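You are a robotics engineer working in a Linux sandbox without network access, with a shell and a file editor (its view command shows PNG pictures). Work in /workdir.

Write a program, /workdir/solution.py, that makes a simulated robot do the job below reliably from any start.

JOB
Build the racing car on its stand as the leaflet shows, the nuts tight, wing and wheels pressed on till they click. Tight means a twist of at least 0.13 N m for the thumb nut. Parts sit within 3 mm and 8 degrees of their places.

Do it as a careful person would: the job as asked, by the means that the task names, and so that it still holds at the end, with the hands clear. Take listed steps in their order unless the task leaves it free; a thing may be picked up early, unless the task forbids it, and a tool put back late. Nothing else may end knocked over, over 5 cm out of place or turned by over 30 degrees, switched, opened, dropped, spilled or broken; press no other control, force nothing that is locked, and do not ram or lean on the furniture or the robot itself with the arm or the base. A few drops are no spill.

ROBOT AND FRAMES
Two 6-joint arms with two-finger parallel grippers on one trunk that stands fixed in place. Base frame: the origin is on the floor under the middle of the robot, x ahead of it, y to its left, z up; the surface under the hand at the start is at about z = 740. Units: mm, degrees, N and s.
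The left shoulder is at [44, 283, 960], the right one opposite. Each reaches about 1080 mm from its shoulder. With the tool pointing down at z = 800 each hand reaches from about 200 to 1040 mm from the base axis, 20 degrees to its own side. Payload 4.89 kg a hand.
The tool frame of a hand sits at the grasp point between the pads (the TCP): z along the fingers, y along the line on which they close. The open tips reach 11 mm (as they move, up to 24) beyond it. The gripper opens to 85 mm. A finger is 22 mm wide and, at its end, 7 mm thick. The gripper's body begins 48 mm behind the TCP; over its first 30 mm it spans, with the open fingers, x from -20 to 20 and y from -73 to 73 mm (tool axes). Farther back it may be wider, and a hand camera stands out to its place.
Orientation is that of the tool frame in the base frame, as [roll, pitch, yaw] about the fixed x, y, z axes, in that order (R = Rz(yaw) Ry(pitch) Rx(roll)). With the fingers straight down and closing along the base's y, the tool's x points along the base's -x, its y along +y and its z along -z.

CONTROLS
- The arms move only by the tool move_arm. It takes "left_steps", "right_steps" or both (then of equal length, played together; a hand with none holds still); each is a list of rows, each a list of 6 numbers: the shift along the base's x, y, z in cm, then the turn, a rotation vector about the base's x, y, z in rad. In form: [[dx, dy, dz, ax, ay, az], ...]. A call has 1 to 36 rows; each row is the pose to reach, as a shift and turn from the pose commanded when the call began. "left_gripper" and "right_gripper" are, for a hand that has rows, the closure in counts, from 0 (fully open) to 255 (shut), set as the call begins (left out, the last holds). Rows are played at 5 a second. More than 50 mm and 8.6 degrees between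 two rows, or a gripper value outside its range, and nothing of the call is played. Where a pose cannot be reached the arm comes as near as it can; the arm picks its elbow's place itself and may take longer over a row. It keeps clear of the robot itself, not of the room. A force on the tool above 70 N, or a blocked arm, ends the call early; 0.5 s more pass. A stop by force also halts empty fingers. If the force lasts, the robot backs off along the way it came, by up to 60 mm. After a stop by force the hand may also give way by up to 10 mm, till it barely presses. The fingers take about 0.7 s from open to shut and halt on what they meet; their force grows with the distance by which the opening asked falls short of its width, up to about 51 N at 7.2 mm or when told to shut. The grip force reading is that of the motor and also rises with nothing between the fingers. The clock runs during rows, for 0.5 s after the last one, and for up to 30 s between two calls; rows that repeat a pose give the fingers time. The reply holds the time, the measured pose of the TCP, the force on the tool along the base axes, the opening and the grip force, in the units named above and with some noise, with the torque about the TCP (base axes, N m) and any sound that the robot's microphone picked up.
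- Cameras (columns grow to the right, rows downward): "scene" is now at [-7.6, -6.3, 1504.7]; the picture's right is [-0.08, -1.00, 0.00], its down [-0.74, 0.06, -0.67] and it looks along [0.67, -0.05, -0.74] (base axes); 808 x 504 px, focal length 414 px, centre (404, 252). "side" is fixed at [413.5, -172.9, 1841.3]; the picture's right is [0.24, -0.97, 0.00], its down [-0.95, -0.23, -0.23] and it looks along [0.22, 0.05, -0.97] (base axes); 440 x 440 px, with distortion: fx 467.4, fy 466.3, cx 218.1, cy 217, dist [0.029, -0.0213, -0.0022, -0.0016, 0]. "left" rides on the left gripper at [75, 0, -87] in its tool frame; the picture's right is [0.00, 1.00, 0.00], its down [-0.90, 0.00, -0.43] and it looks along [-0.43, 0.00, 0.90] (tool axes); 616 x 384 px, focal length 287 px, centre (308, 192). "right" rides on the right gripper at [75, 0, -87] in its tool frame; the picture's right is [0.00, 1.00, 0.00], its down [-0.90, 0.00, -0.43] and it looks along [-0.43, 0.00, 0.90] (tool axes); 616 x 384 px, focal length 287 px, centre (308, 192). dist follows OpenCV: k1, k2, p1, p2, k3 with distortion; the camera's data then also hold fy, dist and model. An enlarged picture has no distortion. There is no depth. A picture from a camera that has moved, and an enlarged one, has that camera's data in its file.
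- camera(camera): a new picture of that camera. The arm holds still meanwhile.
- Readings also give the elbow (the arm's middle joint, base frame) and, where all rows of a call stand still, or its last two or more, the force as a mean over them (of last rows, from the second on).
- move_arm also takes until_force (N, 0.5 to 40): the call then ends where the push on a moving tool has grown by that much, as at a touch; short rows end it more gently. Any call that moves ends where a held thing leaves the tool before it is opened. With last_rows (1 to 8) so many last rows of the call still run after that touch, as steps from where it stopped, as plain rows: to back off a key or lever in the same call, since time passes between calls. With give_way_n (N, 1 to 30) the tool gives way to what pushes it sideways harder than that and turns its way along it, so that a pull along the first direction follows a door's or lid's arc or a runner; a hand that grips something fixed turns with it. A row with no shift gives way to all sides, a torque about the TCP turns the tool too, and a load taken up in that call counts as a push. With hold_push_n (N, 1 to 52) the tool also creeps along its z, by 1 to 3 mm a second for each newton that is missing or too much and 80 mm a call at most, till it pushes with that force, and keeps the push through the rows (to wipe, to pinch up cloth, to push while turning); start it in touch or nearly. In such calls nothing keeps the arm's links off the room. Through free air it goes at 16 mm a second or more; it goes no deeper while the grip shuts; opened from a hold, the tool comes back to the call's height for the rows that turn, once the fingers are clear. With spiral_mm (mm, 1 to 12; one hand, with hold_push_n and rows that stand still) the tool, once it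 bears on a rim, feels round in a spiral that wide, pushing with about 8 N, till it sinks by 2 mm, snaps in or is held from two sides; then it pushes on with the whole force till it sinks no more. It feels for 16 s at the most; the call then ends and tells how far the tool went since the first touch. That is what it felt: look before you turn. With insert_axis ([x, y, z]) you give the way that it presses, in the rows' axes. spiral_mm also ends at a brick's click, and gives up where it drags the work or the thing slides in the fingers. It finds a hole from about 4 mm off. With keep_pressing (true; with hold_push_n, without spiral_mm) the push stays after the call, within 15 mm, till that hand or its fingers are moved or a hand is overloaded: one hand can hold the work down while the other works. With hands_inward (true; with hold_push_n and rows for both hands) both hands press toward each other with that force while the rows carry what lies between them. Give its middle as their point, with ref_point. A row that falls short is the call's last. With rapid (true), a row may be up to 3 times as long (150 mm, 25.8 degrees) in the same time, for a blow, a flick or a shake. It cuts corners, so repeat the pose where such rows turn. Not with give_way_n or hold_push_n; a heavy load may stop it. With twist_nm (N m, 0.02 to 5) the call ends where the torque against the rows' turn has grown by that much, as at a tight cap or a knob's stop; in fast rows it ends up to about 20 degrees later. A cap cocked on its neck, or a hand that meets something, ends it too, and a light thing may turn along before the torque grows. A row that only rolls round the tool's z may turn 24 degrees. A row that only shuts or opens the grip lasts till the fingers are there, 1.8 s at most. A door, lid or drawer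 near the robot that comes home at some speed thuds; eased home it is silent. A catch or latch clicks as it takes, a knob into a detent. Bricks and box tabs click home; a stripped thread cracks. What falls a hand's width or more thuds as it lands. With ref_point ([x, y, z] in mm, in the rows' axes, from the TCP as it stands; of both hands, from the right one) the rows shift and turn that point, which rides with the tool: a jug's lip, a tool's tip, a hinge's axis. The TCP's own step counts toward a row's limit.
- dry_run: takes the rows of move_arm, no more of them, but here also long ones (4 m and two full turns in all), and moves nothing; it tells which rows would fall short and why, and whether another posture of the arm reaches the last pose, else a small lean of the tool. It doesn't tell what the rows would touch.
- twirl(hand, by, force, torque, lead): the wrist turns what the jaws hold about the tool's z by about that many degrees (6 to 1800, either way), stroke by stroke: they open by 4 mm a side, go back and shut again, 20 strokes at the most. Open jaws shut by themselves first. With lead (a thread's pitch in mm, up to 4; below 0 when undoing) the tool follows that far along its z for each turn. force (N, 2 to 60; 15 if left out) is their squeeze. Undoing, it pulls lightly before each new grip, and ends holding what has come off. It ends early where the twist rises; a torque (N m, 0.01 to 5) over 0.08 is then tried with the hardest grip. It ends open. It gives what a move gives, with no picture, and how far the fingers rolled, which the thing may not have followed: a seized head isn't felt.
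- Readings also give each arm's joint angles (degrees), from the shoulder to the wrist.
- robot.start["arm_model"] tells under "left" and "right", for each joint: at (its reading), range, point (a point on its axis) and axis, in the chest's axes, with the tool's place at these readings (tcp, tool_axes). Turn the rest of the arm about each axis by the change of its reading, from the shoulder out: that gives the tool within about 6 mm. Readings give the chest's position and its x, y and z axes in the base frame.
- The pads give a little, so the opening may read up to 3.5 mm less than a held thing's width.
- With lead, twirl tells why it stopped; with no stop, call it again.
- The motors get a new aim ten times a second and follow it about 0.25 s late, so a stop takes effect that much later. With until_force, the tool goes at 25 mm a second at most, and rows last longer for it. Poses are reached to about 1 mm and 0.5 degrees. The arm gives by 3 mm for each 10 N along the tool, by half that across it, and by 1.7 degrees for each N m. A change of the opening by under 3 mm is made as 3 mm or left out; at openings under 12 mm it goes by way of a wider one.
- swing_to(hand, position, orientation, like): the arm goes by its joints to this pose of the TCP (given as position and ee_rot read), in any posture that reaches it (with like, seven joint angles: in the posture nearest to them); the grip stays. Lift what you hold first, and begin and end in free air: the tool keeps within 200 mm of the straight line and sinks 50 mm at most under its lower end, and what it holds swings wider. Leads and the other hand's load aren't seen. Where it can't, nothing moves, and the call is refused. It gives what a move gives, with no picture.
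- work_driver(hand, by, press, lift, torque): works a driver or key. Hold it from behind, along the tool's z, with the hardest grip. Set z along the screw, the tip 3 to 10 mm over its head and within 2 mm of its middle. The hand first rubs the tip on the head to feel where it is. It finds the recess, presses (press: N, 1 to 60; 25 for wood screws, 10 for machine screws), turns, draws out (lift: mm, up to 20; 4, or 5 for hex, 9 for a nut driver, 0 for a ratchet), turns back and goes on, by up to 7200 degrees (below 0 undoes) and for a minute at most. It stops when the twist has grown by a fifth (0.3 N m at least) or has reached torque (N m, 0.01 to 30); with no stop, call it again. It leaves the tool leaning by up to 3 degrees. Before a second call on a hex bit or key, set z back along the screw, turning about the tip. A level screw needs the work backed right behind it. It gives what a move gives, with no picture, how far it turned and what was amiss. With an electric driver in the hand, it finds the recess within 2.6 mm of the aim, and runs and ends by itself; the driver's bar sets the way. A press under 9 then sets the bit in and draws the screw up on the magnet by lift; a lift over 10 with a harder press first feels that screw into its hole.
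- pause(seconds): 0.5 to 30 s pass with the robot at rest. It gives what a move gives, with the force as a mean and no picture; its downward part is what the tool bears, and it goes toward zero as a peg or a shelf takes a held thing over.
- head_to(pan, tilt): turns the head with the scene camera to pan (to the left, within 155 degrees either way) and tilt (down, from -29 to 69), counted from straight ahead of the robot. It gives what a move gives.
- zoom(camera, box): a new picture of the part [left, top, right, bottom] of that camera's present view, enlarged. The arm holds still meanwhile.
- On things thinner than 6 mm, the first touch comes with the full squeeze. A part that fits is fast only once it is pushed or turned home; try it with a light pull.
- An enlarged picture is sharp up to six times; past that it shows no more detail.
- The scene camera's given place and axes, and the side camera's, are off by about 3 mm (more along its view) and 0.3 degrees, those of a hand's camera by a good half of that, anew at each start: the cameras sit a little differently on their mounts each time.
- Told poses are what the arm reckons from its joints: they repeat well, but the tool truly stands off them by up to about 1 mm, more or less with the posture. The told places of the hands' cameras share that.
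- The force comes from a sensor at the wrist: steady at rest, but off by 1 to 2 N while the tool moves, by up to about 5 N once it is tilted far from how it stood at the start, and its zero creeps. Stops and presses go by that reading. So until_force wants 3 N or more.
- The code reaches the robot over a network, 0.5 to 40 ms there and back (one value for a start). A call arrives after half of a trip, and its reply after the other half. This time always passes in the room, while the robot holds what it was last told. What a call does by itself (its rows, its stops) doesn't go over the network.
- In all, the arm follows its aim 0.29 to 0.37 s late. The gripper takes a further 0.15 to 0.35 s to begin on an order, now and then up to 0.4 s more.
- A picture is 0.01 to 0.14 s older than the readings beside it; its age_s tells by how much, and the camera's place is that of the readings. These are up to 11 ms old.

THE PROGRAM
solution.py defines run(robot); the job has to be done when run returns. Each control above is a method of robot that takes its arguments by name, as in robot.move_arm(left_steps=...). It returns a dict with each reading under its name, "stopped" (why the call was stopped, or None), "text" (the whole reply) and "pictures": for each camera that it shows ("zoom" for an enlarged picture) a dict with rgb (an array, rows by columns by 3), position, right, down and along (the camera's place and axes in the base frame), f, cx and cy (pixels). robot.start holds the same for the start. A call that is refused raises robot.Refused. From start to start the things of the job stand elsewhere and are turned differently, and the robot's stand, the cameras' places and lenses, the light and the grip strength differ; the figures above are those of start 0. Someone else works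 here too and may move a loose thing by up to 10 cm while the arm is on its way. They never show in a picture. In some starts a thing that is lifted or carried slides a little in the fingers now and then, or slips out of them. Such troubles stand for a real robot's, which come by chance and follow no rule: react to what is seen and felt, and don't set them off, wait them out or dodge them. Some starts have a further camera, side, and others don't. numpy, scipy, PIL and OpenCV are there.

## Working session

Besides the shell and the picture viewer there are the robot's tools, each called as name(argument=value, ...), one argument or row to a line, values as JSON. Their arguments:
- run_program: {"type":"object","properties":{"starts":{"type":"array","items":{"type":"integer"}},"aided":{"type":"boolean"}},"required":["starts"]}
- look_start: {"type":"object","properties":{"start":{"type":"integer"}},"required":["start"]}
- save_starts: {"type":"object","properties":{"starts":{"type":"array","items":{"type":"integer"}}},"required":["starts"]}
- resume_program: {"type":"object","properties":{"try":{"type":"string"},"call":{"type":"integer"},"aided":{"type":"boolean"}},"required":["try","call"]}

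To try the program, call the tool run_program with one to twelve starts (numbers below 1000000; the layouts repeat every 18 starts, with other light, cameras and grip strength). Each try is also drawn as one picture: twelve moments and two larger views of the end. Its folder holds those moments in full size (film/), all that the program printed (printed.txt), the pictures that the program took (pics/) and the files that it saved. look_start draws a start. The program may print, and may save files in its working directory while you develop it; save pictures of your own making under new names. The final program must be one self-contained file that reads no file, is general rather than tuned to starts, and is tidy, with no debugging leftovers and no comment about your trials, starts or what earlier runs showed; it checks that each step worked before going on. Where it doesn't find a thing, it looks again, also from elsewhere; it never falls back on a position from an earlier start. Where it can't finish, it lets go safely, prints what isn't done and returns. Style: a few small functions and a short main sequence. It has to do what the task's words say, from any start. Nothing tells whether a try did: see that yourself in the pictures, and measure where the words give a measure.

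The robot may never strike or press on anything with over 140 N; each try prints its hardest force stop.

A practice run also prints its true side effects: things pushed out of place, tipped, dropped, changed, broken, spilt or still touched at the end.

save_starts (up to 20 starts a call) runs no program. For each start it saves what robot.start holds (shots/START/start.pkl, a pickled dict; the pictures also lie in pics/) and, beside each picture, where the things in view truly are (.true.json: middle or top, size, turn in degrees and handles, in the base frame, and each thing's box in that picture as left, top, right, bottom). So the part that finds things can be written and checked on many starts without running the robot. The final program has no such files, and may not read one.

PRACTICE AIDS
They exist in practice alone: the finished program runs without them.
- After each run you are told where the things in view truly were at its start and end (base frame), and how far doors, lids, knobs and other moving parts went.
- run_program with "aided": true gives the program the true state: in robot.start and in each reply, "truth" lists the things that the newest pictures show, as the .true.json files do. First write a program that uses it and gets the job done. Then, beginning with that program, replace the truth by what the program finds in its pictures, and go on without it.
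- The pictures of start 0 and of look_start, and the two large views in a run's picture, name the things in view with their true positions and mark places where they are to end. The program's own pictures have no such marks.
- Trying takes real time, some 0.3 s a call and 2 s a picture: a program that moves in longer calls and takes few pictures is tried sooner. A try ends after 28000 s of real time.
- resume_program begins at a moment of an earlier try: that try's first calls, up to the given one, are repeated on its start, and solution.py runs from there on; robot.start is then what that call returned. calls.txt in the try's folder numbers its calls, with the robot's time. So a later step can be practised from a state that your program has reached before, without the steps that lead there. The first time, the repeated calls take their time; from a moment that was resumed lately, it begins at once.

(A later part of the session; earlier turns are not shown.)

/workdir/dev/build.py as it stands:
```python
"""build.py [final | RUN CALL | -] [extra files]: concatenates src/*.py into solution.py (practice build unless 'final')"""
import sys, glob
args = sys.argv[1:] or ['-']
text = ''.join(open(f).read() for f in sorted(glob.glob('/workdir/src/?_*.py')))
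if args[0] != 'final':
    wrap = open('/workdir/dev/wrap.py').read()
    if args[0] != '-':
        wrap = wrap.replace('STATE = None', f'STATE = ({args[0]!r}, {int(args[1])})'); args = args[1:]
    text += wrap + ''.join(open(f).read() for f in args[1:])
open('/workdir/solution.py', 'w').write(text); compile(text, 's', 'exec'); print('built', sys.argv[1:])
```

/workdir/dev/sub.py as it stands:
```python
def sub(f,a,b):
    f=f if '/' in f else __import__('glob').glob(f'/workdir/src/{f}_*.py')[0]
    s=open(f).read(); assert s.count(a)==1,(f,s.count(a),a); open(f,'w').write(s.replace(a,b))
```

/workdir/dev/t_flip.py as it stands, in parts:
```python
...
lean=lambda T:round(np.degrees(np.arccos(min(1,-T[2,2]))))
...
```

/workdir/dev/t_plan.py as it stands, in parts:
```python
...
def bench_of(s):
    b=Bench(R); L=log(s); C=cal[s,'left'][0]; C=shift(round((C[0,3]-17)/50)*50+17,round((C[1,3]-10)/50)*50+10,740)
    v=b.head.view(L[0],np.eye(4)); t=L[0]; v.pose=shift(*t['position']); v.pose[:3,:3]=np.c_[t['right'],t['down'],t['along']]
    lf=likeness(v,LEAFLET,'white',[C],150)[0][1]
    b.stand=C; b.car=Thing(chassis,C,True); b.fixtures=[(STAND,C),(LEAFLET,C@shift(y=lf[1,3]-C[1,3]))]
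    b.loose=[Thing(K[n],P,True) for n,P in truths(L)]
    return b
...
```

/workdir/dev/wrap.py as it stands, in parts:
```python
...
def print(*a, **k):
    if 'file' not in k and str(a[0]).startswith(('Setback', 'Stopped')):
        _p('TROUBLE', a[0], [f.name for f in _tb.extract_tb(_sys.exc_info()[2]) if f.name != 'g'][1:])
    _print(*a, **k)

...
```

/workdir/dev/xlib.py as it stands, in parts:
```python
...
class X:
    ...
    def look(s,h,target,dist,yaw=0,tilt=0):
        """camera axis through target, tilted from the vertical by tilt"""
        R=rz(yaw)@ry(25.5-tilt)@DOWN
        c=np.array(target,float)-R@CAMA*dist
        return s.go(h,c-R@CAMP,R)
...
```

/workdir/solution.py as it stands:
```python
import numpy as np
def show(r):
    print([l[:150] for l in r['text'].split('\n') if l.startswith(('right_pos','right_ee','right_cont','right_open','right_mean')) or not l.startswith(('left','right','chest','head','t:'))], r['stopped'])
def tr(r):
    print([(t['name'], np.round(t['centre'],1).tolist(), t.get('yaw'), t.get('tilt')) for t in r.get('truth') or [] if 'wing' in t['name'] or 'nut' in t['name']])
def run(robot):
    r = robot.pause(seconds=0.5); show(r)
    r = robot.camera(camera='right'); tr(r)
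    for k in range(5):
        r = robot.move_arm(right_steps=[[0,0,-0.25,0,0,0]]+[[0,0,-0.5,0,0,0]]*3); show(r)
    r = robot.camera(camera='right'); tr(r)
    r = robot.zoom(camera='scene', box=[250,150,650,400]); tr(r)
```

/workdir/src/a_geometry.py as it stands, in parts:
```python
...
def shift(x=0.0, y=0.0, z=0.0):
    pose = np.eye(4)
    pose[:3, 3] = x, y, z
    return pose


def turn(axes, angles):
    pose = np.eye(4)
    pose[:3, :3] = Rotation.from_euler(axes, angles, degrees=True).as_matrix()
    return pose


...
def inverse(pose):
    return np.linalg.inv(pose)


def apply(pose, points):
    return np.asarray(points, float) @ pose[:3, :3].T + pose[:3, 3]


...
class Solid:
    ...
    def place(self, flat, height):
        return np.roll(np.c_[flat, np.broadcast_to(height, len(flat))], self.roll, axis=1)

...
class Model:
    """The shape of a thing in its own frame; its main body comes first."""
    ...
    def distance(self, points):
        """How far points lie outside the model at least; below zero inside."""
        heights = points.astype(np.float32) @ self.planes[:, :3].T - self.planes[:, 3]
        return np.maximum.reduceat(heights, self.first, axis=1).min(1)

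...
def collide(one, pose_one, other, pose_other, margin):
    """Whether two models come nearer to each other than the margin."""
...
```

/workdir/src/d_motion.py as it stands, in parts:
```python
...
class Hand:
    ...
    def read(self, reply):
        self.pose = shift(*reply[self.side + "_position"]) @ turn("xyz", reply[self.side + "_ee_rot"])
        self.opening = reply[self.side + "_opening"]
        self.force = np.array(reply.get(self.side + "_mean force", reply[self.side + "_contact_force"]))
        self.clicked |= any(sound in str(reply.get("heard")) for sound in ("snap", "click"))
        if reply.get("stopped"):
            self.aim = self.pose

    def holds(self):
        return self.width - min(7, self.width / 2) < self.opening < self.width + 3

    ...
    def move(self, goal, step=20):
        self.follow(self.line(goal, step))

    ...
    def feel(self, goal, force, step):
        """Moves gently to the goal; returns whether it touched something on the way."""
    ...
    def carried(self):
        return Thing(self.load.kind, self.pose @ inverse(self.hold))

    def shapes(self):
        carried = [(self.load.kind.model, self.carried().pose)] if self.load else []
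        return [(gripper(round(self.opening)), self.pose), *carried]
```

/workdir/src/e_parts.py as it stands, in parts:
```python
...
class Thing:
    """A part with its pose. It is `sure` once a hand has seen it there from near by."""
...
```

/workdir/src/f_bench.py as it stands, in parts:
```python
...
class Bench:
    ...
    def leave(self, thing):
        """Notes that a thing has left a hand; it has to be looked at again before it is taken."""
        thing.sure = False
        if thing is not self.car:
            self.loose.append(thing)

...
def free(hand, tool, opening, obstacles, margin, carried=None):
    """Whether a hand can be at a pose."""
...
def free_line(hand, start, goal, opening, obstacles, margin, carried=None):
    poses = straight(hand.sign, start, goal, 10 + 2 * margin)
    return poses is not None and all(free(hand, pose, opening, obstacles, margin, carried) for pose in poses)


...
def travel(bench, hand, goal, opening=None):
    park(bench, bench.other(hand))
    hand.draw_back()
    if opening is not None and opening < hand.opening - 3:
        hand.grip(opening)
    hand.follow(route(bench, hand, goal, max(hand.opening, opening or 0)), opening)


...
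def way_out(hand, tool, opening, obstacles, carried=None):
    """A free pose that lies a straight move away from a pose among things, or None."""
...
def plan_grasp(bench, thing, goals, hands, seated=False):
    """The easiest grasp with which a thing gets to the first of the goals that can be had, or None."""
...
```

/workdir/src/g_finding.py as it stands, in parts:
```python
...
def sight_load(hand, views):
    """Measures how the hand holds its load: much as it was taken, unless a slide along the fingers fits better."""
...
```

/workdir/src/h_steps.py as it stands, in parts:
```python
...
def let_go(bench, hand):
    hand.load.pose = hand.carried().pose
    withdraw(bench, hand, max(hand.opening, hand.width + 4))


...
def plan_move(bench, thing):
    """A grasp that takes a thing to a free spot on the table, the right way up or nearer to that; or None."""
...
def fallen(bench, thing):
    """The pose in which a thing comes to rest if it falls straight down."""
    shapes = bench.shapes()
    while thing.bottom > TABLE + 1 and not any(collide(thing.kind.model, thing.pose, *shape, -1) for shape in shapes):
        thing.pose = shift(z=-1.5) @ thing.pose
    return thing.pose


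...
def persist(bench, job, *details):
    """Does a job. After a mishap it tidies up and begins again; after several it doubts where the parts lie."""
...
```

View /workdir/runs/069_start138/film.png

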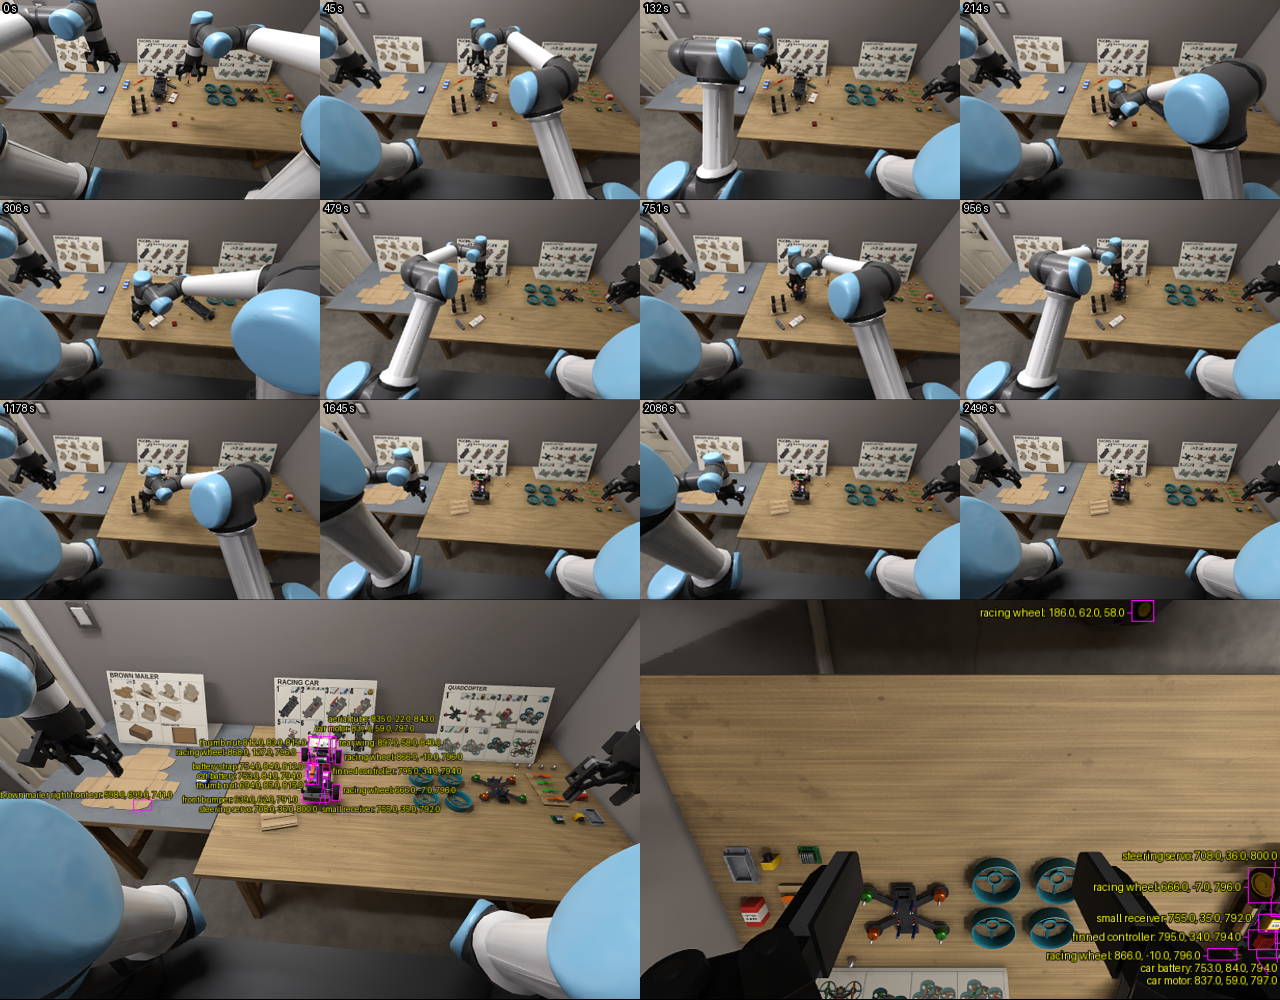

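```bash
cd /workdir/dev && cat > t_lift.py <<'EOF'
exec(open('/workdir/dev/lib.py').read())
st=shift(767,10,740)
for sx in (717,767):
  st=shift(sx,10,740)
  w=shift(767,-83,740)@turn('z',-24+90)@shift(-6)
  def clear(p):
    rel=inverse(st)@p
    return min(STAND.distance(apply(rel,WING.points)).min(), WING.distance(apply(inverse(rel),STAND.points)).min())
  print(sx,[round(float(clear(shift(z=z)@w)),1) for z in range(0,56,5)])
EOF
OMP_NUM_THREADS=1 python3 t_lift.py; cd ..; grep -h -B3 -A6 "wheel slipped" runs/0{45,47,51,55,57,64,65,66,67,68}_*/log.txt 2>/dev/null | grep -E "picked|slipped|left the|confirm|spot|thud|plan" | cut -c1-200; echo; grep -c slipped runs/0{45,47,51,55,57,64,65,66,67,68,69}_*/printed.txt | grep -v ':0'; cat runs/0{45,47,51,55,57,64,65,66,67,68,69}_*/printed.txt | grep Setback | sort | uniq -c | sort -rn
```

```text
717 [1.6, 1.6, -2.1, -4.9, -4.9, -4.9, -4.4, -4.9, -2.5, 2.5, 7.5, 12.5]
767 [1.6, 1.6, 2.0, 1.2, -0.1, 1.4, 0.0, 0.8, 3.1, 3.1, 7.5, 12.5]
[634 1412s] plan wheel seat ('right', 30, 30, array([ 0. ,  4.5, -7.8]), array([867.,  -7., 796.,   1.])) 2.8s
[642 1434s]    ! move_arm ['stopped in row 4 (right hand): the held thing left the tool; the commanded pose is now the measured one']
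[642 1434s] TROUBLE Setback: the wheel slipped out of the fingers. ['fit', 'fetch', 'pick', 'draw_back', 'move', 'follow', 'check_load']
[650 1450s] confirm wheel 0 True 0.66 v2 [740.9 287.8 776.    2.5] moved [8.5 3.5] true-est [0.1 1.2 0. ] yaw -178.0 tilt 90
[650 1450s] plan wheel seat ('right', 15, 15, array([0. , 2.3, 8.7]), array([ 867.,   -7.,  796., -179.])) 1.1s
[658 1470s] picked wheel 56.1
[549 1166s] picked wheel 55.6
[550 1167s]    ! move_arm ['heard: thud', 'stopped in row 5 (right hand): the held thing left the tool; the commanded pose is now the measured one']
[550 1167s] TROUBLE Setback: the wheel slipped out of the fingers. ['fit', 'insert', 'travel', 'follow', 'check_load']
[556 1178s] confirm wheel 0 False 0.15 v2 [635.4   4.2 779.7 175.7] moved [0. 0.] true-est [-9.4 84.8 -3.7] yaw -4.0 tilt 90
[561 1190s] spot wheel [] 7.3s
[561 1190s] spot wheel [[878.0, 2.0, 768.0, 1.0]] 9.1s
[570 1221s] confirm wheel 0 False 0.34 v3 [877.7   1.9 767.7   1.1] moved [0. 0.] true-est [0.3 0.1 0.3] yaw -179.0 tilt 90
[453 1018s] picked wheel 56.0
[454 1022s]    ! move_arm ['heard: thud', 'stopped in row 15 (right hand): the held thing left the tool; the commanded pose is now the measured one']
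[454 1022s] TROUBLE Setback: the wheel slipped out of the fingers. ['fit', 'insert', 'travel', 'follow', 'check_load']
[460 1028s] confirm wheel 0 False 0.25 v2 [698.9 -32.5 767.6   0.2] moved [0. 0.] 
[467 1048s] confirm wheel 0 True 0.63 v2 [514.7 286.3 776.    0.5] moved [1.2 1.7] 
[476 1062s] confirm wheel 0 True 0.63 v3 [599.4 354.9 776.  179.6] moved [0.4 0.5] 
[482 1072s] confirm wheel 0 True 0.60 v2 [ 515.2  354.3  776.  -179.6] moved [0.9 3.3] 
[487 1075s] spot wheel [[584.0, -66.0, 776.0, 75.0]] 8.3s
[578 1297s] picked wheel 55.4
[579 1302s]    ! move_arm ['stopped in row 19 (right hand): the held thing left the tool; the commanded pose is now the measured one']
[579 1302s] TROUBLE Setback: the wheel slipped out of the fingers. ['fit', 'insert', 'travel', 'follow', 'check_load']
[589 1321s] confirm wheel 7 True 0.58 v3 [ 714.1 -127.2  769.1    6.9] moved [10.3  9.4] 
[589 1321s] plan wheel seat ('right', 8, 0, array([-0., -7., -9.]), array([ 720., -108.,  797.,   -0.])) 0.7s
[597 1344s] picked wheel 55.4

runs/045_start50/printed.txt:1
runs/045_start53/printed.txt:2
runs/047_start56/printed.txt:3
runs/047_start58/printed.txt:1
runs/051_start74/printed.txt:1
runs/051_start76/printed.txt:5
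runs/051_start80/printed.txt:2
runs/051_start82/printed.txt:4
runs/051_start83/printed.txt:1
runs/057_start117/printed.txt:1
runs/066_start121/printed.txt:1
runs/066_start122/printed.txt:2
runs/066_start123/printed.txt:1
runs/067_start124/printed.txt:1
runs/067_start128/printed.txt:2
runs/067_start129/printed.txt:1
runs/068_start133/printed.txt:1
runs/069_start136/printed.txt:1
runs/069_start138/printed.txt:1
runs/069_start139/printed.txt:1
     30 Setback: the right arm met something.
     17 Setback: the right arm finds no free way.
     16 Setback: the left arm cannot reach that far.
      9 Setback: the fingers missed the thumb nut.
      8 Setback: the thumb nut cannot be found.
      8 Setback: the chassis cannot be got at.
      7 Setback: the car is not where it should be.
      7 Setback: the bumper cannot be found.
      7 Setback: the aerial slipped out of the fingers.
      6 Setback: the wheel slipped out of the fingers.
      6 Setback: the thumb nut slipped out of the fingers.
      5 Setback: the wing slipped out of the fingers.
      4 Setback: the chassis slipped out of the fingers.
      3 Setback: the thumb nut is no longer where it was.
      3 Setback: the left arm finds no free way.
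      2 Setback: the car stands askew.
      2 Setback: the bumper slipped out of the fingers.
      2 Setback: the aerial does not go in.
      1 Setback: the wing is no longer where it was.
      1 Setback: the wing does not go in.
      1 Setback: the strap is no longer where it was.
      1 Setback: the strap does not go in.
      1 Setback: the servo slipped out of the fingers.
      1 Setback: the receiver slipped out of the fingers.
      1 Setback: the motor slipped out of the fingers.
      1 Setback: the fingers missed the wing.
      1 Setback: the fingers missed the strap.
      1 Setback: the controller is no longer where it was.
      1 Setback: the bumper is no longer where it was.
      1 Setback: the bumper does not sit in its place.
      1 Setback: the battery is no longer where it was.
      1 Setback: row 1 steps farther than a row can; nothing moved.
```

```bash
cd /workdir; python3 - <<'EOF'
L=[l.split() for l in open('runs/069_start138/calls.txt') if l[0].isdigit()]
for i,l in enumerate(L):
    if 1150<float(l[1])<1480: print(l[0],l[1],l[3][:4],end=' | ')
EOF
ls runs/069_start138/pics | grep png | wc -l;  ls runs/069_start138/pics | grep png | tail -3
```

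```text
502 1152.0 move | 503 1153.0 move | 504 1154.1 move | 505 1155.1 move | 506 1157.6 move | 507 1159.6 move | 508 1161.1 move | 509 1162.1 paus | 510 1162.2 came | 511 1162.2 zoom | 512 1168.0 move | 513 1172.4 move | 514 1173.5 paus | 515 1173.5 zoom | 516 1174.6 move | 517 1178.1 move | 518 1180.3 move | 519 1181.8 move | 520 1186.3 move | 521 1187.3 paus | 522 1187.4 came | 523 1187.4 zoom | 524 1189.5 move | 525 1190.5 move | 526 1191.6 move | 527 1192.6 move | 528 1196.1 move | 529 1198.3 move | 530 1202.0 move | 531 1205.4 move | 532 1206.5 paus | 533 1208.5 move | 534 1209.8 move | 535 1211.0 move | 536 1212.3 move | 537 1213.5 move | 538 1214.8 move | 539 1217.3 move | 540 1218.5 move | 541 1221.0 move | 542 1222.5 move | 543 1224.0 move | 544 1225.0 paus | 545 1225.0 came | 546 1225.1 zoom | 547 1230.9 move | 548 1232.9 move | 549 1234.0 paus | 550 1234.0 zoom | 551 1235.1 move | 552 1238.6 move | 553 1240.8 move | 554 1242.3 move | 555 1245.4 move | 556 1246.4 paus | 557 1246.5 came | 558 1246.5 zoom | 559 1248.5 move | 560 1249.6 move | 561 1250.6 move | 562 1251.7 move | 563 1255.1 move | 564 1258.2 move | 565 1262.5 move | 566 1265.9 move | 567 1266.9 paus | 568 1269.0 move | 569 1270.2 move | 570 1271.5 move | 571 1272.7 move | 572 1274.0 move | 573 1276.5 move | 574 1277.7 move | 575 1280.2 move | 576 1281.7 move | 577 1283.2 move | 578 1284.2 paus | 579 1284.2 came | 580 1284.3 zoom | 581 1289.3 move | 582 1291.2 move | 583 1292.2 paus | 584 1292.3 zoom | 585 1293.4 move | 586 1296.9 move | 587 1299.1 move | 588 1300.6 move | 589 1303.7 move | 590 1304.7 paus | 591 1304.7 came | 592 1304.8 zoom | 593 1306.8 move | 594 1307.9 move | 595 1308.9 move | 596 1310.8 move | 597 1312.3 move | 598 1313.3 paus | 599 1313.4 came | 600 1313.4 zoom | 601 1315.4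 move | 602 1316.5 move | 603 1317.5 move | 604 1321.0 move | 605 1323.4 move | 606 1327.3 move | 607 1330.8 move | 608 1331.8 paus | 609 1333.8 move | 610 1335.1 move | 611 1336.3 move | 612 1337.6 move | 613 1338.8 move | 614 1340.5 move | 615 1341.7 move | 616 1343.4 move | 617 1344.8 move | 618 1346.3 move | 619 1347.3 paus | 620 1347.4 came | 621 1347.4 zoom | 622 1352.3 move | 623 1354.6 move | 624 1355.6 paus | 625 1355.7 zoom | 626 1356.8 move | 627 1360.2 move | 628 1362.3 move | 629 1363.7 move | 630 1365.4 move | 631 1366.9 move | 632 1367.9 paus | 633 1367.9 zoom | 634 1372.9 move | 635 1373.9 paus | 636 1374.0 zoom | 637 1386.1 move | 638 1386.2 zoom | 639 1386.2 zoom | 640 1386.3 zoom | 641 1386.3 zoom | 642 1399.4 move | 643 1400.4 paus | 644 1400.5 zoom | 645 1401.6 move | 646 1402.6 paus | 647 1402.7 zoom | 648 1404.9 move | 649 1406.0 paus | 650 1406.0 zoom | 651 1436.8 move | 652 1440.2 move | 653 1441.3 paus | 654 1441.3 zoom | 655 1443.5 move | 656 1444.5 paus | 657 1444.6 zoom | 658 1446.9 move | 659 1447.9 paus | 660 1448.0 zoom | 661 1459.8 move | 662 1460.8 paus | 663 1460.9 zoom | 664 1464.4 move | 665 1465.5 paus | 666 1465.5 zoom | 667 1470.5 move | 668 1471.5 paus | 669 1471.5 zoom | 269
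989_right.png
993_left.png
997_right.png
```

```bash
cd /workdir/dev && cat > /tmp/ed.py <<'EOF'
from sub import sub
sub('a', '''    def distance(self, points):
        """How far points lie''', '''    @cached_property
    def pieces(self):
        return [Model(solid) for solid in self.bodies]

    def distance(self, points):
        """How far points lie''')
sub('f', '''    # A thing lifts freely off what it stands in or leans against.
    untouched = [shape for shape in obstacles if not collide(model, thing.pose, *shape, 2)]
    return way_out(hand, tool, width + 8, untouched, (model, hold))
''', '''    return way_out(hand, tool, width + 8, list(untouched(thing, obstacles)), (model, hold))
''')
sub('f', '''def departure(hand, thing, index, tool, obstacles):
''', '''def untouched(thing, shapes):
    """The shapes without the pieces that a thing stands in or leans against, off which it lifts freely."""
    for model, pose in shapes:
        if not collide(thing.kind.model, thing.pose, model, pose, 2):
            yield model, pose
        elif len(model.bodies) > 1:
            yield from untouched(thing, [(piece, pose) for piece in model.pieces])


def departure(hand, thing, index, tool, obstacles):
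''')
sub('h', '''def put_down(bench, hand, goal):
    """Stands the hand's load on the table."""
    thing = hand.load
    travel(bench, hand, shift(z=30) @ goal @ hand.hold)
    sight_load(hand, hand.look(None))
    hand.way_out = hand.aim
    hand.move(shift(z=5) @ goal @ hand.hold)
    hand.feel(shift(z=-1.5) @ goal @ hand.hold, 3, 1)
    bench.leave(thing)
    let_go(bench, hand)
    thing.pose = goal
''', '''def lower(bench, hand, goal):
    """Lets the hand's load down to a pose and leaves it there, or where it touches if it hangs lower than known."""
    thing, hand.way_out = hand.load, hand.aim
    hand.feel(shift(z=5) @ goal @ hand.hold, 5, 4)
    hand.feel(shift(z=-1.5) @ goal @ hand.hold, 3, 1)
    bench.leave(thing)
    let_go(bench, hand)
    thing.pose = goal


def put_down(bench, hand, goal):
    """Stands the hand's load on the table."""
    travel(bench, hand, shift(z=55) @ goal @ hand.hold)
    sight_load(hand, hand.look(None))
    lower(bench, hand, goal)
''')
sub('h', '''def run(robot):
''', '''def abandon(bench):
    """Lets down on the spot what a hand could not take to a better place."""
    for hand in bench.hands:
        with suppress(Trouble, bench.robot.Refused):
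            if hand.load:
                lower(bench, hand, fallen(bench, hand.carried()))


def run(robot):
''')
sub('h', '''        persist(bench, stand_back)
''', '''        persist(bench, stand_back)
    abandon(bench)
''')
EOF
PYTHONPATH=.:$PYTHONPATH python3 /tmp/ed.py; tail -32 ../src/h_steps.py; cat t_mc.py; echo ------; cat t_lay.py
```

```text
def stand_back(bench):
    recover(bench)
    for hand in bench.hands:
        park(bench, hand)


def abandon(bench):
    """Lets down on the spot what a hand could not take to a better place."""
    for hand in bench.hands:
        with suppress(Trouble, bench.robot.Refused):
            if hand.load:
                lower(bench, hand, fallen(bench, hand.carried()))


def run(robot):
    bench, steps = Bench(robot), list(STEPS)
    try:
        persist(bench, find_car)
        persist(bench, clear_stand)
        persist(bench, seat_chassis)
        while steps:
            persist(bench, fit, *steps[0])
            steps.pop(0)
        persist(bench, straighten, 1.5)
        if steps := persist(bench, unseated):
            raise Hopeless("not every part has stayed in its place")
        print("The car is built.")
    except Hopeless as reason:
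        print(f"Stopped because {reason}. Not done: {', '.join(kind.name for kind, _ in steps) or 'centring the car'}.")
    with suppress(Hopeless):
        persist(bench, stand_back)
    abandon(bench)
"""random drops on real layouts: can the part be got at?"""
import sys; seed=int(sys.argv[1]); N=int(sys.argv[2]); sys.argv=[sys.argv[0],'nothing']
from t_flip import *
rng=np.random.default_rng(seed)
def chain_of(b,t,seat):
    kind=t.kind; hands=[h for h in b.hands if kind is not wheel or h.sign*seat[1,3]>0]; out=''
    for step in range(4):
        if g:=plan_grasp(b,t,[b.car.pose@seat],hands,True): return out+f'OK{lean(g.tool)}/{lean(g.goal@g.hold)}p{[p for h,w,p in kind.holds if h is g.hold][0]:.0f}'
        if kind.tumbled(t.pose)>30:
            for sp,hh in product(fake_spots(b,kind,[kind.rests[-1][0]],1),hands):
                if h:=plan_handover(b,t,b.car.pose@seat,hh,(*sp[:2,3],860)): return out+'OVER'
        nb=[o for o in b.loose if o is not t and o.kind is not aerial and collide(o.kind.model,o.pose,kind.model,t.pose,45)]
        for o in (t,*nb):
            if g:=plan_move(b,o): break
        else:
            t1=time.time(); d=plan_drag(b,t)
            if not d: return out+f'STUCK {time.time()-t1:.0f}s'
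            t.pose=d[3]@t.pose; out+=f'DRAG{lean(d[2])}{d[3][:2,3].round()} {time.time()-t1:.0f}s '; continue
        if o is not t: b.fixtures+=o.holder(); o.pose=g.goal; out+=f'[{o.kind.name}] '; continue
        low=apply(g.goal,kind.model.corners)[:,2].min()-740
        out+=f'{round(kind.tumbled(t.pose))}>{round(kind.tumbled(g.goal))}({lean(g.tool)}/{lean(g.goal@g.hold)}{f" h{low:.0f}" if low>1 else ""}) '
        if low>1:
            better=[r for r,_ in kind.rests[bool(kind.holder):] if kind.tumbled(r)<kind.tumbled(t.pose)-30]
            r=max(better,key=lambda r:max((r@tw)[2,:3]@g.goal[2,:3] for tw in kind.twins)); t.pose=shift(*g.goal[:2,3],740)@turn('z',heading(g.goal))@r
        else: t.pose=g.goal
    return out+'LOOP'
B={}
for n in range(N):
    s=int(rng.integers(18)); i=int(rng.integers(15)); b=bench_of(s); t0=time.time()
    b.loose=[t for t in b.loose if not collide(t.kind.model,t.pose,CHASSIS,shift(z=-40)@b.stand,5)or t.kind is STEPS[i][0]]
    for kind,seat in STEPS[:i+1]:
        T=[t for t in b.loose if t.kind is kind]; t=T and T[0]
        if t: b.loose.remove(t); b.fixtures+=t.holder()
    if not t: continue
    b.fitted=STEPS[:i]
    for _ in range(100):
        u=rng.random(); xy=t.middle[:2]*(1-u)+u*(b.car.pose@seat)[:2,3]+rng.normal(0,40,2); rests=kind.rests[bool(kind.holder):]; ri=int(rng.integers(len(rests)))
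        pose=shift(*xy,740)@turn('z',rng.uniform(0,360))@rests[ri][0]
        if not any(collide(kind.model,pose,*sh,1) for sh in b.shapes()): break
    t=Thing(kind,pose,True); b.loose.append(t)
    rel=(t.middle-b.stand[:3,3])[:2].round(); near=[{id(v):k for k,v in vars(lib).items() if isinstance(v,Model)}[id(m)] for m,p in b.shapes(t) if collide(kind.model,pose,m,p,20)]
    if near: print(s,i,kind.name,ri,rel,set(near) or '',chain_of(b,t,seat),round(time.time()-t0),flush=True)
------
from lib import *
import collections, json
cal=pickle.load(open('cal2.pkl','rb')); out={}
for s in range(18):
    L=log(s); C=cal[s,'left'][0]; C=shift(round((C[0,3]-17)/50)*50+17,round((C[1,3]-10)/50)*50+10,740); T=truths(L)
    n=collections.Counter(t[0] for t in T); miss=[k for k in TR if n[k]<{'thumb nut':2,'racing wheel':4}.get(k,1)]
    near=[(k.split()[-1],*np.round(xyzh(inverse(C)@P)[[0,1,3]]).astype(int).tolist()) for k,P in T if abs((inverse(C)@P)[1,3])<100 and abs((inverse(C)@P)[0,3])<175]
    print(s,C[:2,3],'missing',miss,near)
names=collections.Counter(t['name'] for s in range(18) for p in log(s)[:3] for t in p['truth'] or [])
print(names)
print([t for t in log(0)[0]['truth'] if t['name'] not in TR])
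```

```bash
cd /workdir/dev && sed -n 1,30p t_flip.py | cut -c1-220; cat > t_touch.py <<'EOF'
import sys; part=int(sys.argv[1]); sys.argv=[sys.argv[0],'nothing']
from t_flip import *
nm={id(v):k for k,v in vars(lib).items() if isinstance(v,Model)}
def d(g): return g and (g.hand.side, lean(g.tool), (g.way_out-g.tool)[:3,3].round().tolist())
if part<3:
  for s in range(part,18,3):
    b=bench_of(s)
    t0=time.time(); print(s,'chassis',d(plan_move(b,b.car)),round(time.time()-t0,1),flush=True)
    for t in b.loose:
        near=[nm[id(m)] for m,p in b.shapes(t) if m not in (t.kind.holder,CHASSIS) and collide(t.kind.model,t.pose,m,p,4)]
        if near:
            car=b.car.pose; b.car.pose=shift(-330,0,-40)@car@turn('z',90)
            t0=time.time(); print('   ',s,t.kind.name,near,d(plan_move(b,t)),round(time.time()-t0,1),flush=True); b.car.pose=car
else:
    b=bench_of(3); b.loose=[]
    for i,(kind,seat) in enumerate(STEPS[:11]):
        b.fitted=STEPS[:i]
        for up in (0,kind.travel-1):
            t=Thing(kind,shift(z=up)@b.car.pose@seat,True); b.loose=[t]; t0=time.time()
            print(kind.name,up,d(plan_grasp(b,t,[b.car.pose@seat],b.hands,True)),round(time.time()-t0,1),flush=True)
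EOF
nproc; for k in 0 1 2 3; do OMP_NUM_THREADS=1 PYTHONPATH=.:$PYTHONPATH timeout 500 python3 t_touch.py $k > /tmp/tt$k.txt 2>&1 & done; wait; cat /tmp/tt?.txt
```

```text
"""each kind in each rest on an empty table: chain of moves to the seat"""
import sys; args=sys.argv[1:]; sys.argv=sys.argv[:1]
from t_plan import *
import lib
def fake_spots(bench,kind,ways,most):
    shapes, margin = bench.shapes() + [(CHASSIS, bench.stand)], 32
    places = sorted(product(range(-380, 40, 20), range(-320, 321, 20)), key=lambda p: np.hypot(p[0] + 150, 0.8 * p[1]))
    for way in ways:
        poses = (shift(*bench.stand[:2, 3] + place, TABLE) @ turn("z", yaw) @ way for place, yaw in product(places, (0, 90, -90, 180, 45, -45, 135, -135)))
        yield from islice(filter(lambda pose: not any(collide(kind.model, pose, *shape, margin) for shape in shapes), poses), most)
lib.free_spots=fake_spots
lean=lambda T:round(np.degrees(np.arccos(min(1,-T[2,2]))))
def settle(kind,pose):
    rest=max((r for r,_ in kind.rests[bool(kind.holder):]),key=lambda r:max((r@t)[2,:3]@pose[2,:3] for t in kind.twins))
    return rest
for kind in KINDS:
    if args and not any(a in kind.name for a in args): continue
    i=[k for k,_ in STEPS].index(kind); seat=STEPS[i][1]
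    for ri,(rest,_) in enumerate(kind.rests):
        if ri==0: continue
        res=[]; t0=time.time()
        for (x,y),yaw in (((560,-200),20),((760,200),115)):
            b=bench_of(9); b.fitted=STEPS[:i]; t=Thing(kind,shift(x,y,740)@turn('z',yaw)@rest,True); b.loose=[t]; out=''
            hands=[h for h in b.hands if kind is not wheel or h.sign*seat[1,3]>0]
            for step in range(5):
                if g:=plan_grasp(b,t,[b.car.pose@seat],hands,True): out+=f'OK{lean(g.tool)}/{lean(g.goal@g.hold)}{apply(g.hold,(0,0,tip(g.width))).round()}p{[p for h,w,p in kind.holds if h is g.hold][0]:.0f}'; break
                if kind.tumbled(t.pose)>30 and (h:=next(filter(None,(plan_handover(b,t,b.car.pose@seat,hh,(b.stand[0,3]-220,0,860)) for hh in sorted(hands,key=lambda hand: hand.sign*t.middle[1]))),None)): out+='OVER '+' 
                g=plan_move(b,t)
                if not g: out+='STUCK'; break
                low=apply(g.goal,kind.model.corners)[:,2].min()-740
2
0 chassis ('right', 0, [0.0, 0.0, 55.0]) 2.5
3 chassis ('right', 0, [0.0, 0.0, 55.0]) 1.8
6 chassis ('right', 0, [0.0, 0.0, 55.0]) 1.9
    6 motor ['STAND'] ('left', 15, [41.0, 37.0, 7.0]) 2.8
9 chassis ('left', 0, [0.0, 0.0, 55.0]) 1.2
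    9 wing ['STAND'] ('right', 15, [-22.0, -50.0, 7.0]) 2.0
12 chassis ('right', 0, [0.0, 0.0, 55.0]) 2.2
15 chassis ('right', 0, [0.0, 0.0, 55.0]) 0.4
1 chassis ('left', 0, [0.0, 0.0, 55.0]) 1.9
    1 thumb nut ['STAND'] ('left', 0, [0.0, 0.0, 55.0]) 2.7
4 chassis ('left', 0, [0.0, 0.0, 55.0]) 1.4
7 chassis ('right', 0, [0.0, 0.0, 55.0]) 1.7
10 chassis ('right', 0, [0.0, 0.0, 55.0]) 0.4
13 chassis ('left', 0, [0.0, 0.0, 55.0]) 2.4
16 chassis ('left', 0, [0.0, 0.0, 55.0]) 2.5
2 chassis ('right', 0, [0.0, 0.0, 55.0]) 1.2
5 chassis ('left', 0, [0.0, 0.0, 55.0]) 2.0
8 chassis ('left', 0, [0.0, 0.0, 55.0]) 2.1
11 chassis ('right', 0, [0.0, 0.0, 55.0]) 0.8
14 chassis ('right', 0, [0.0, 0.0, 55.0]) 2.3
17 chassis ('right', 0, [0.0, 0.0, 55.0]) 3.3
controller 0 ('right', 0, [0.0, 0.0, 55.0]) 1.2
controller 6 ('right', 0, [0.0, 0.0, 55.0]) 0.3
receiver 0 ('right', 0, [0.0, 0.0, 55.0]) 0.7
receiver 6 ('right', 0, [0.0, 0.0, 55.0]) 0.2
servo 0 ('right', 0, [0.0, 0.0, 55.0]) 1.0
servo 6 ('right', 0, [0.0, 0.0, 55.0]) 0.1
motor 0 ('right', 0, [0.0, 0.0, 55.0]) 1.7
motor 10.5 ('right', 0, [0.0, 0.0, 55.0]) 0.4
battery 0 ('right', 0, [0.0, 0.0, 55.0]) 0.9
battery 6 ('right', 0, [0.0, 0.0, 55.0]) 0.3
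strap 0 ('right', 0, [0.0, 0.0, 55.0]) 1.4
strap 10 ('right', 0, [0.0, 0.0, 55.0]) 0.3
thumb nut 0 ('right', 0, [0.0, 0.0, 55.0]) 2.8
thumb nut 7 ('right', 0, [0.0, 0.0, 55.0]) 1.6
thumb nut 0 ('right', 0, [0.0, 0.0, 55.0]) 1.5
thumb nut 7 ('right', 0, [0.0, 0.0, 55.0]) 0.9
aerial 0 ('right', 0, [0.0, 0.0, 55.0]) 1.0
aerial 15 ('right', 0, [0.0, 0.0, 55.0]) 0.8
wing 0 ('right', 0, [0.0, 0.0, 55.0]) 0.5
wing 9.2 ('right', 0, [0.0, 0.0, 55.0]) 0.1
bumper 0 None 2.5
bumper 22 ('right', 0, [0.0, 0.0, 55.0]) 0.3
```

```bash
cd /workdir/dev && cat > /tmp/ed.py <<'EOF'
from sub import sub
sub('f', '''    return way_out(hand, tool, width + 8, list(untouched(thing, obstacles)), (model, hold))
''', '''    leave = way_out(hand, tool, width + 8, list(untouched(thing, obstacles)), (model, hold))
    # The empty fingers come in by the same way, past the thing itself.
    return leave if leave is not None and free_line(hand, tool, leave, width + 8, [(model, thing.pose)], 0) else None
''')
EOF
PYTHONPATH=.:$PYTHONPATH python3 /tmp/ed.py; cat > t_same.py <<'EOF'
"""seat plans of all parts in all layouts: new departure vs the old one"""
import sys; part=int(sys.argv[1]); sys.argv=[sys.argv[0],'nothing']
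from t_flip import *
new=lib.departure
def old(hand, thing, index, tool, obstacles):
    model, (hold, width, _) = thing.kind.model, thing.kind.holds[index]
    if not (free(hand, tool, width + 8, obstacles, 2) and free(hand, tool, width, [], 0)):
        return None
    untouched = [shape for shape in obstacles if not collide(model, thing.pose, *shape, 2)]
    return way_out(hand, tool, width + 8, untouched, (model, hold))
def d(g): return g and (g.hand.side, lean(g.tool), (g.way_out-g.tool)[:3,3].round().tolist())
n=0
for s in range(part,18,2):
    b=bench_of(s)
    for t in b.loose:
        i=[k for k,_ in STEPS].index(t.kind); b.fitted=STEPS[:i]; r=[]
        for f in (old,new):
            lib.departure=f; r.append(d(plan_grasp(b,t,[b.car.pose@STEPS[i][1]],b.hands,True)))
        n+=1
        if r[0]!=r[1]: print(s,t.kind.name,r,flush=True)
print('checked',n)
EOF
for k in 0 1; do OMP_NUM_THREADS=1 PYTHONPATH=.:$PYTHONPATH timeout 560 python3 t_same.py $k > /tmp/tt$k.txt 2>&1 & done; wait; cat /tmp/tt[01].txt
```

```text
checked 134
9 wing [('left', 0, [0.0, 0.0, 55.0]), ('right', 15, [-22.0, -50.0, 7.0])]
checked 135
```

```bash
cd /workdir && python3 dev/build.py final && awk 'length>120' solution.py && cp solution.py final_v2.py
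```

```text
built ['final']
```

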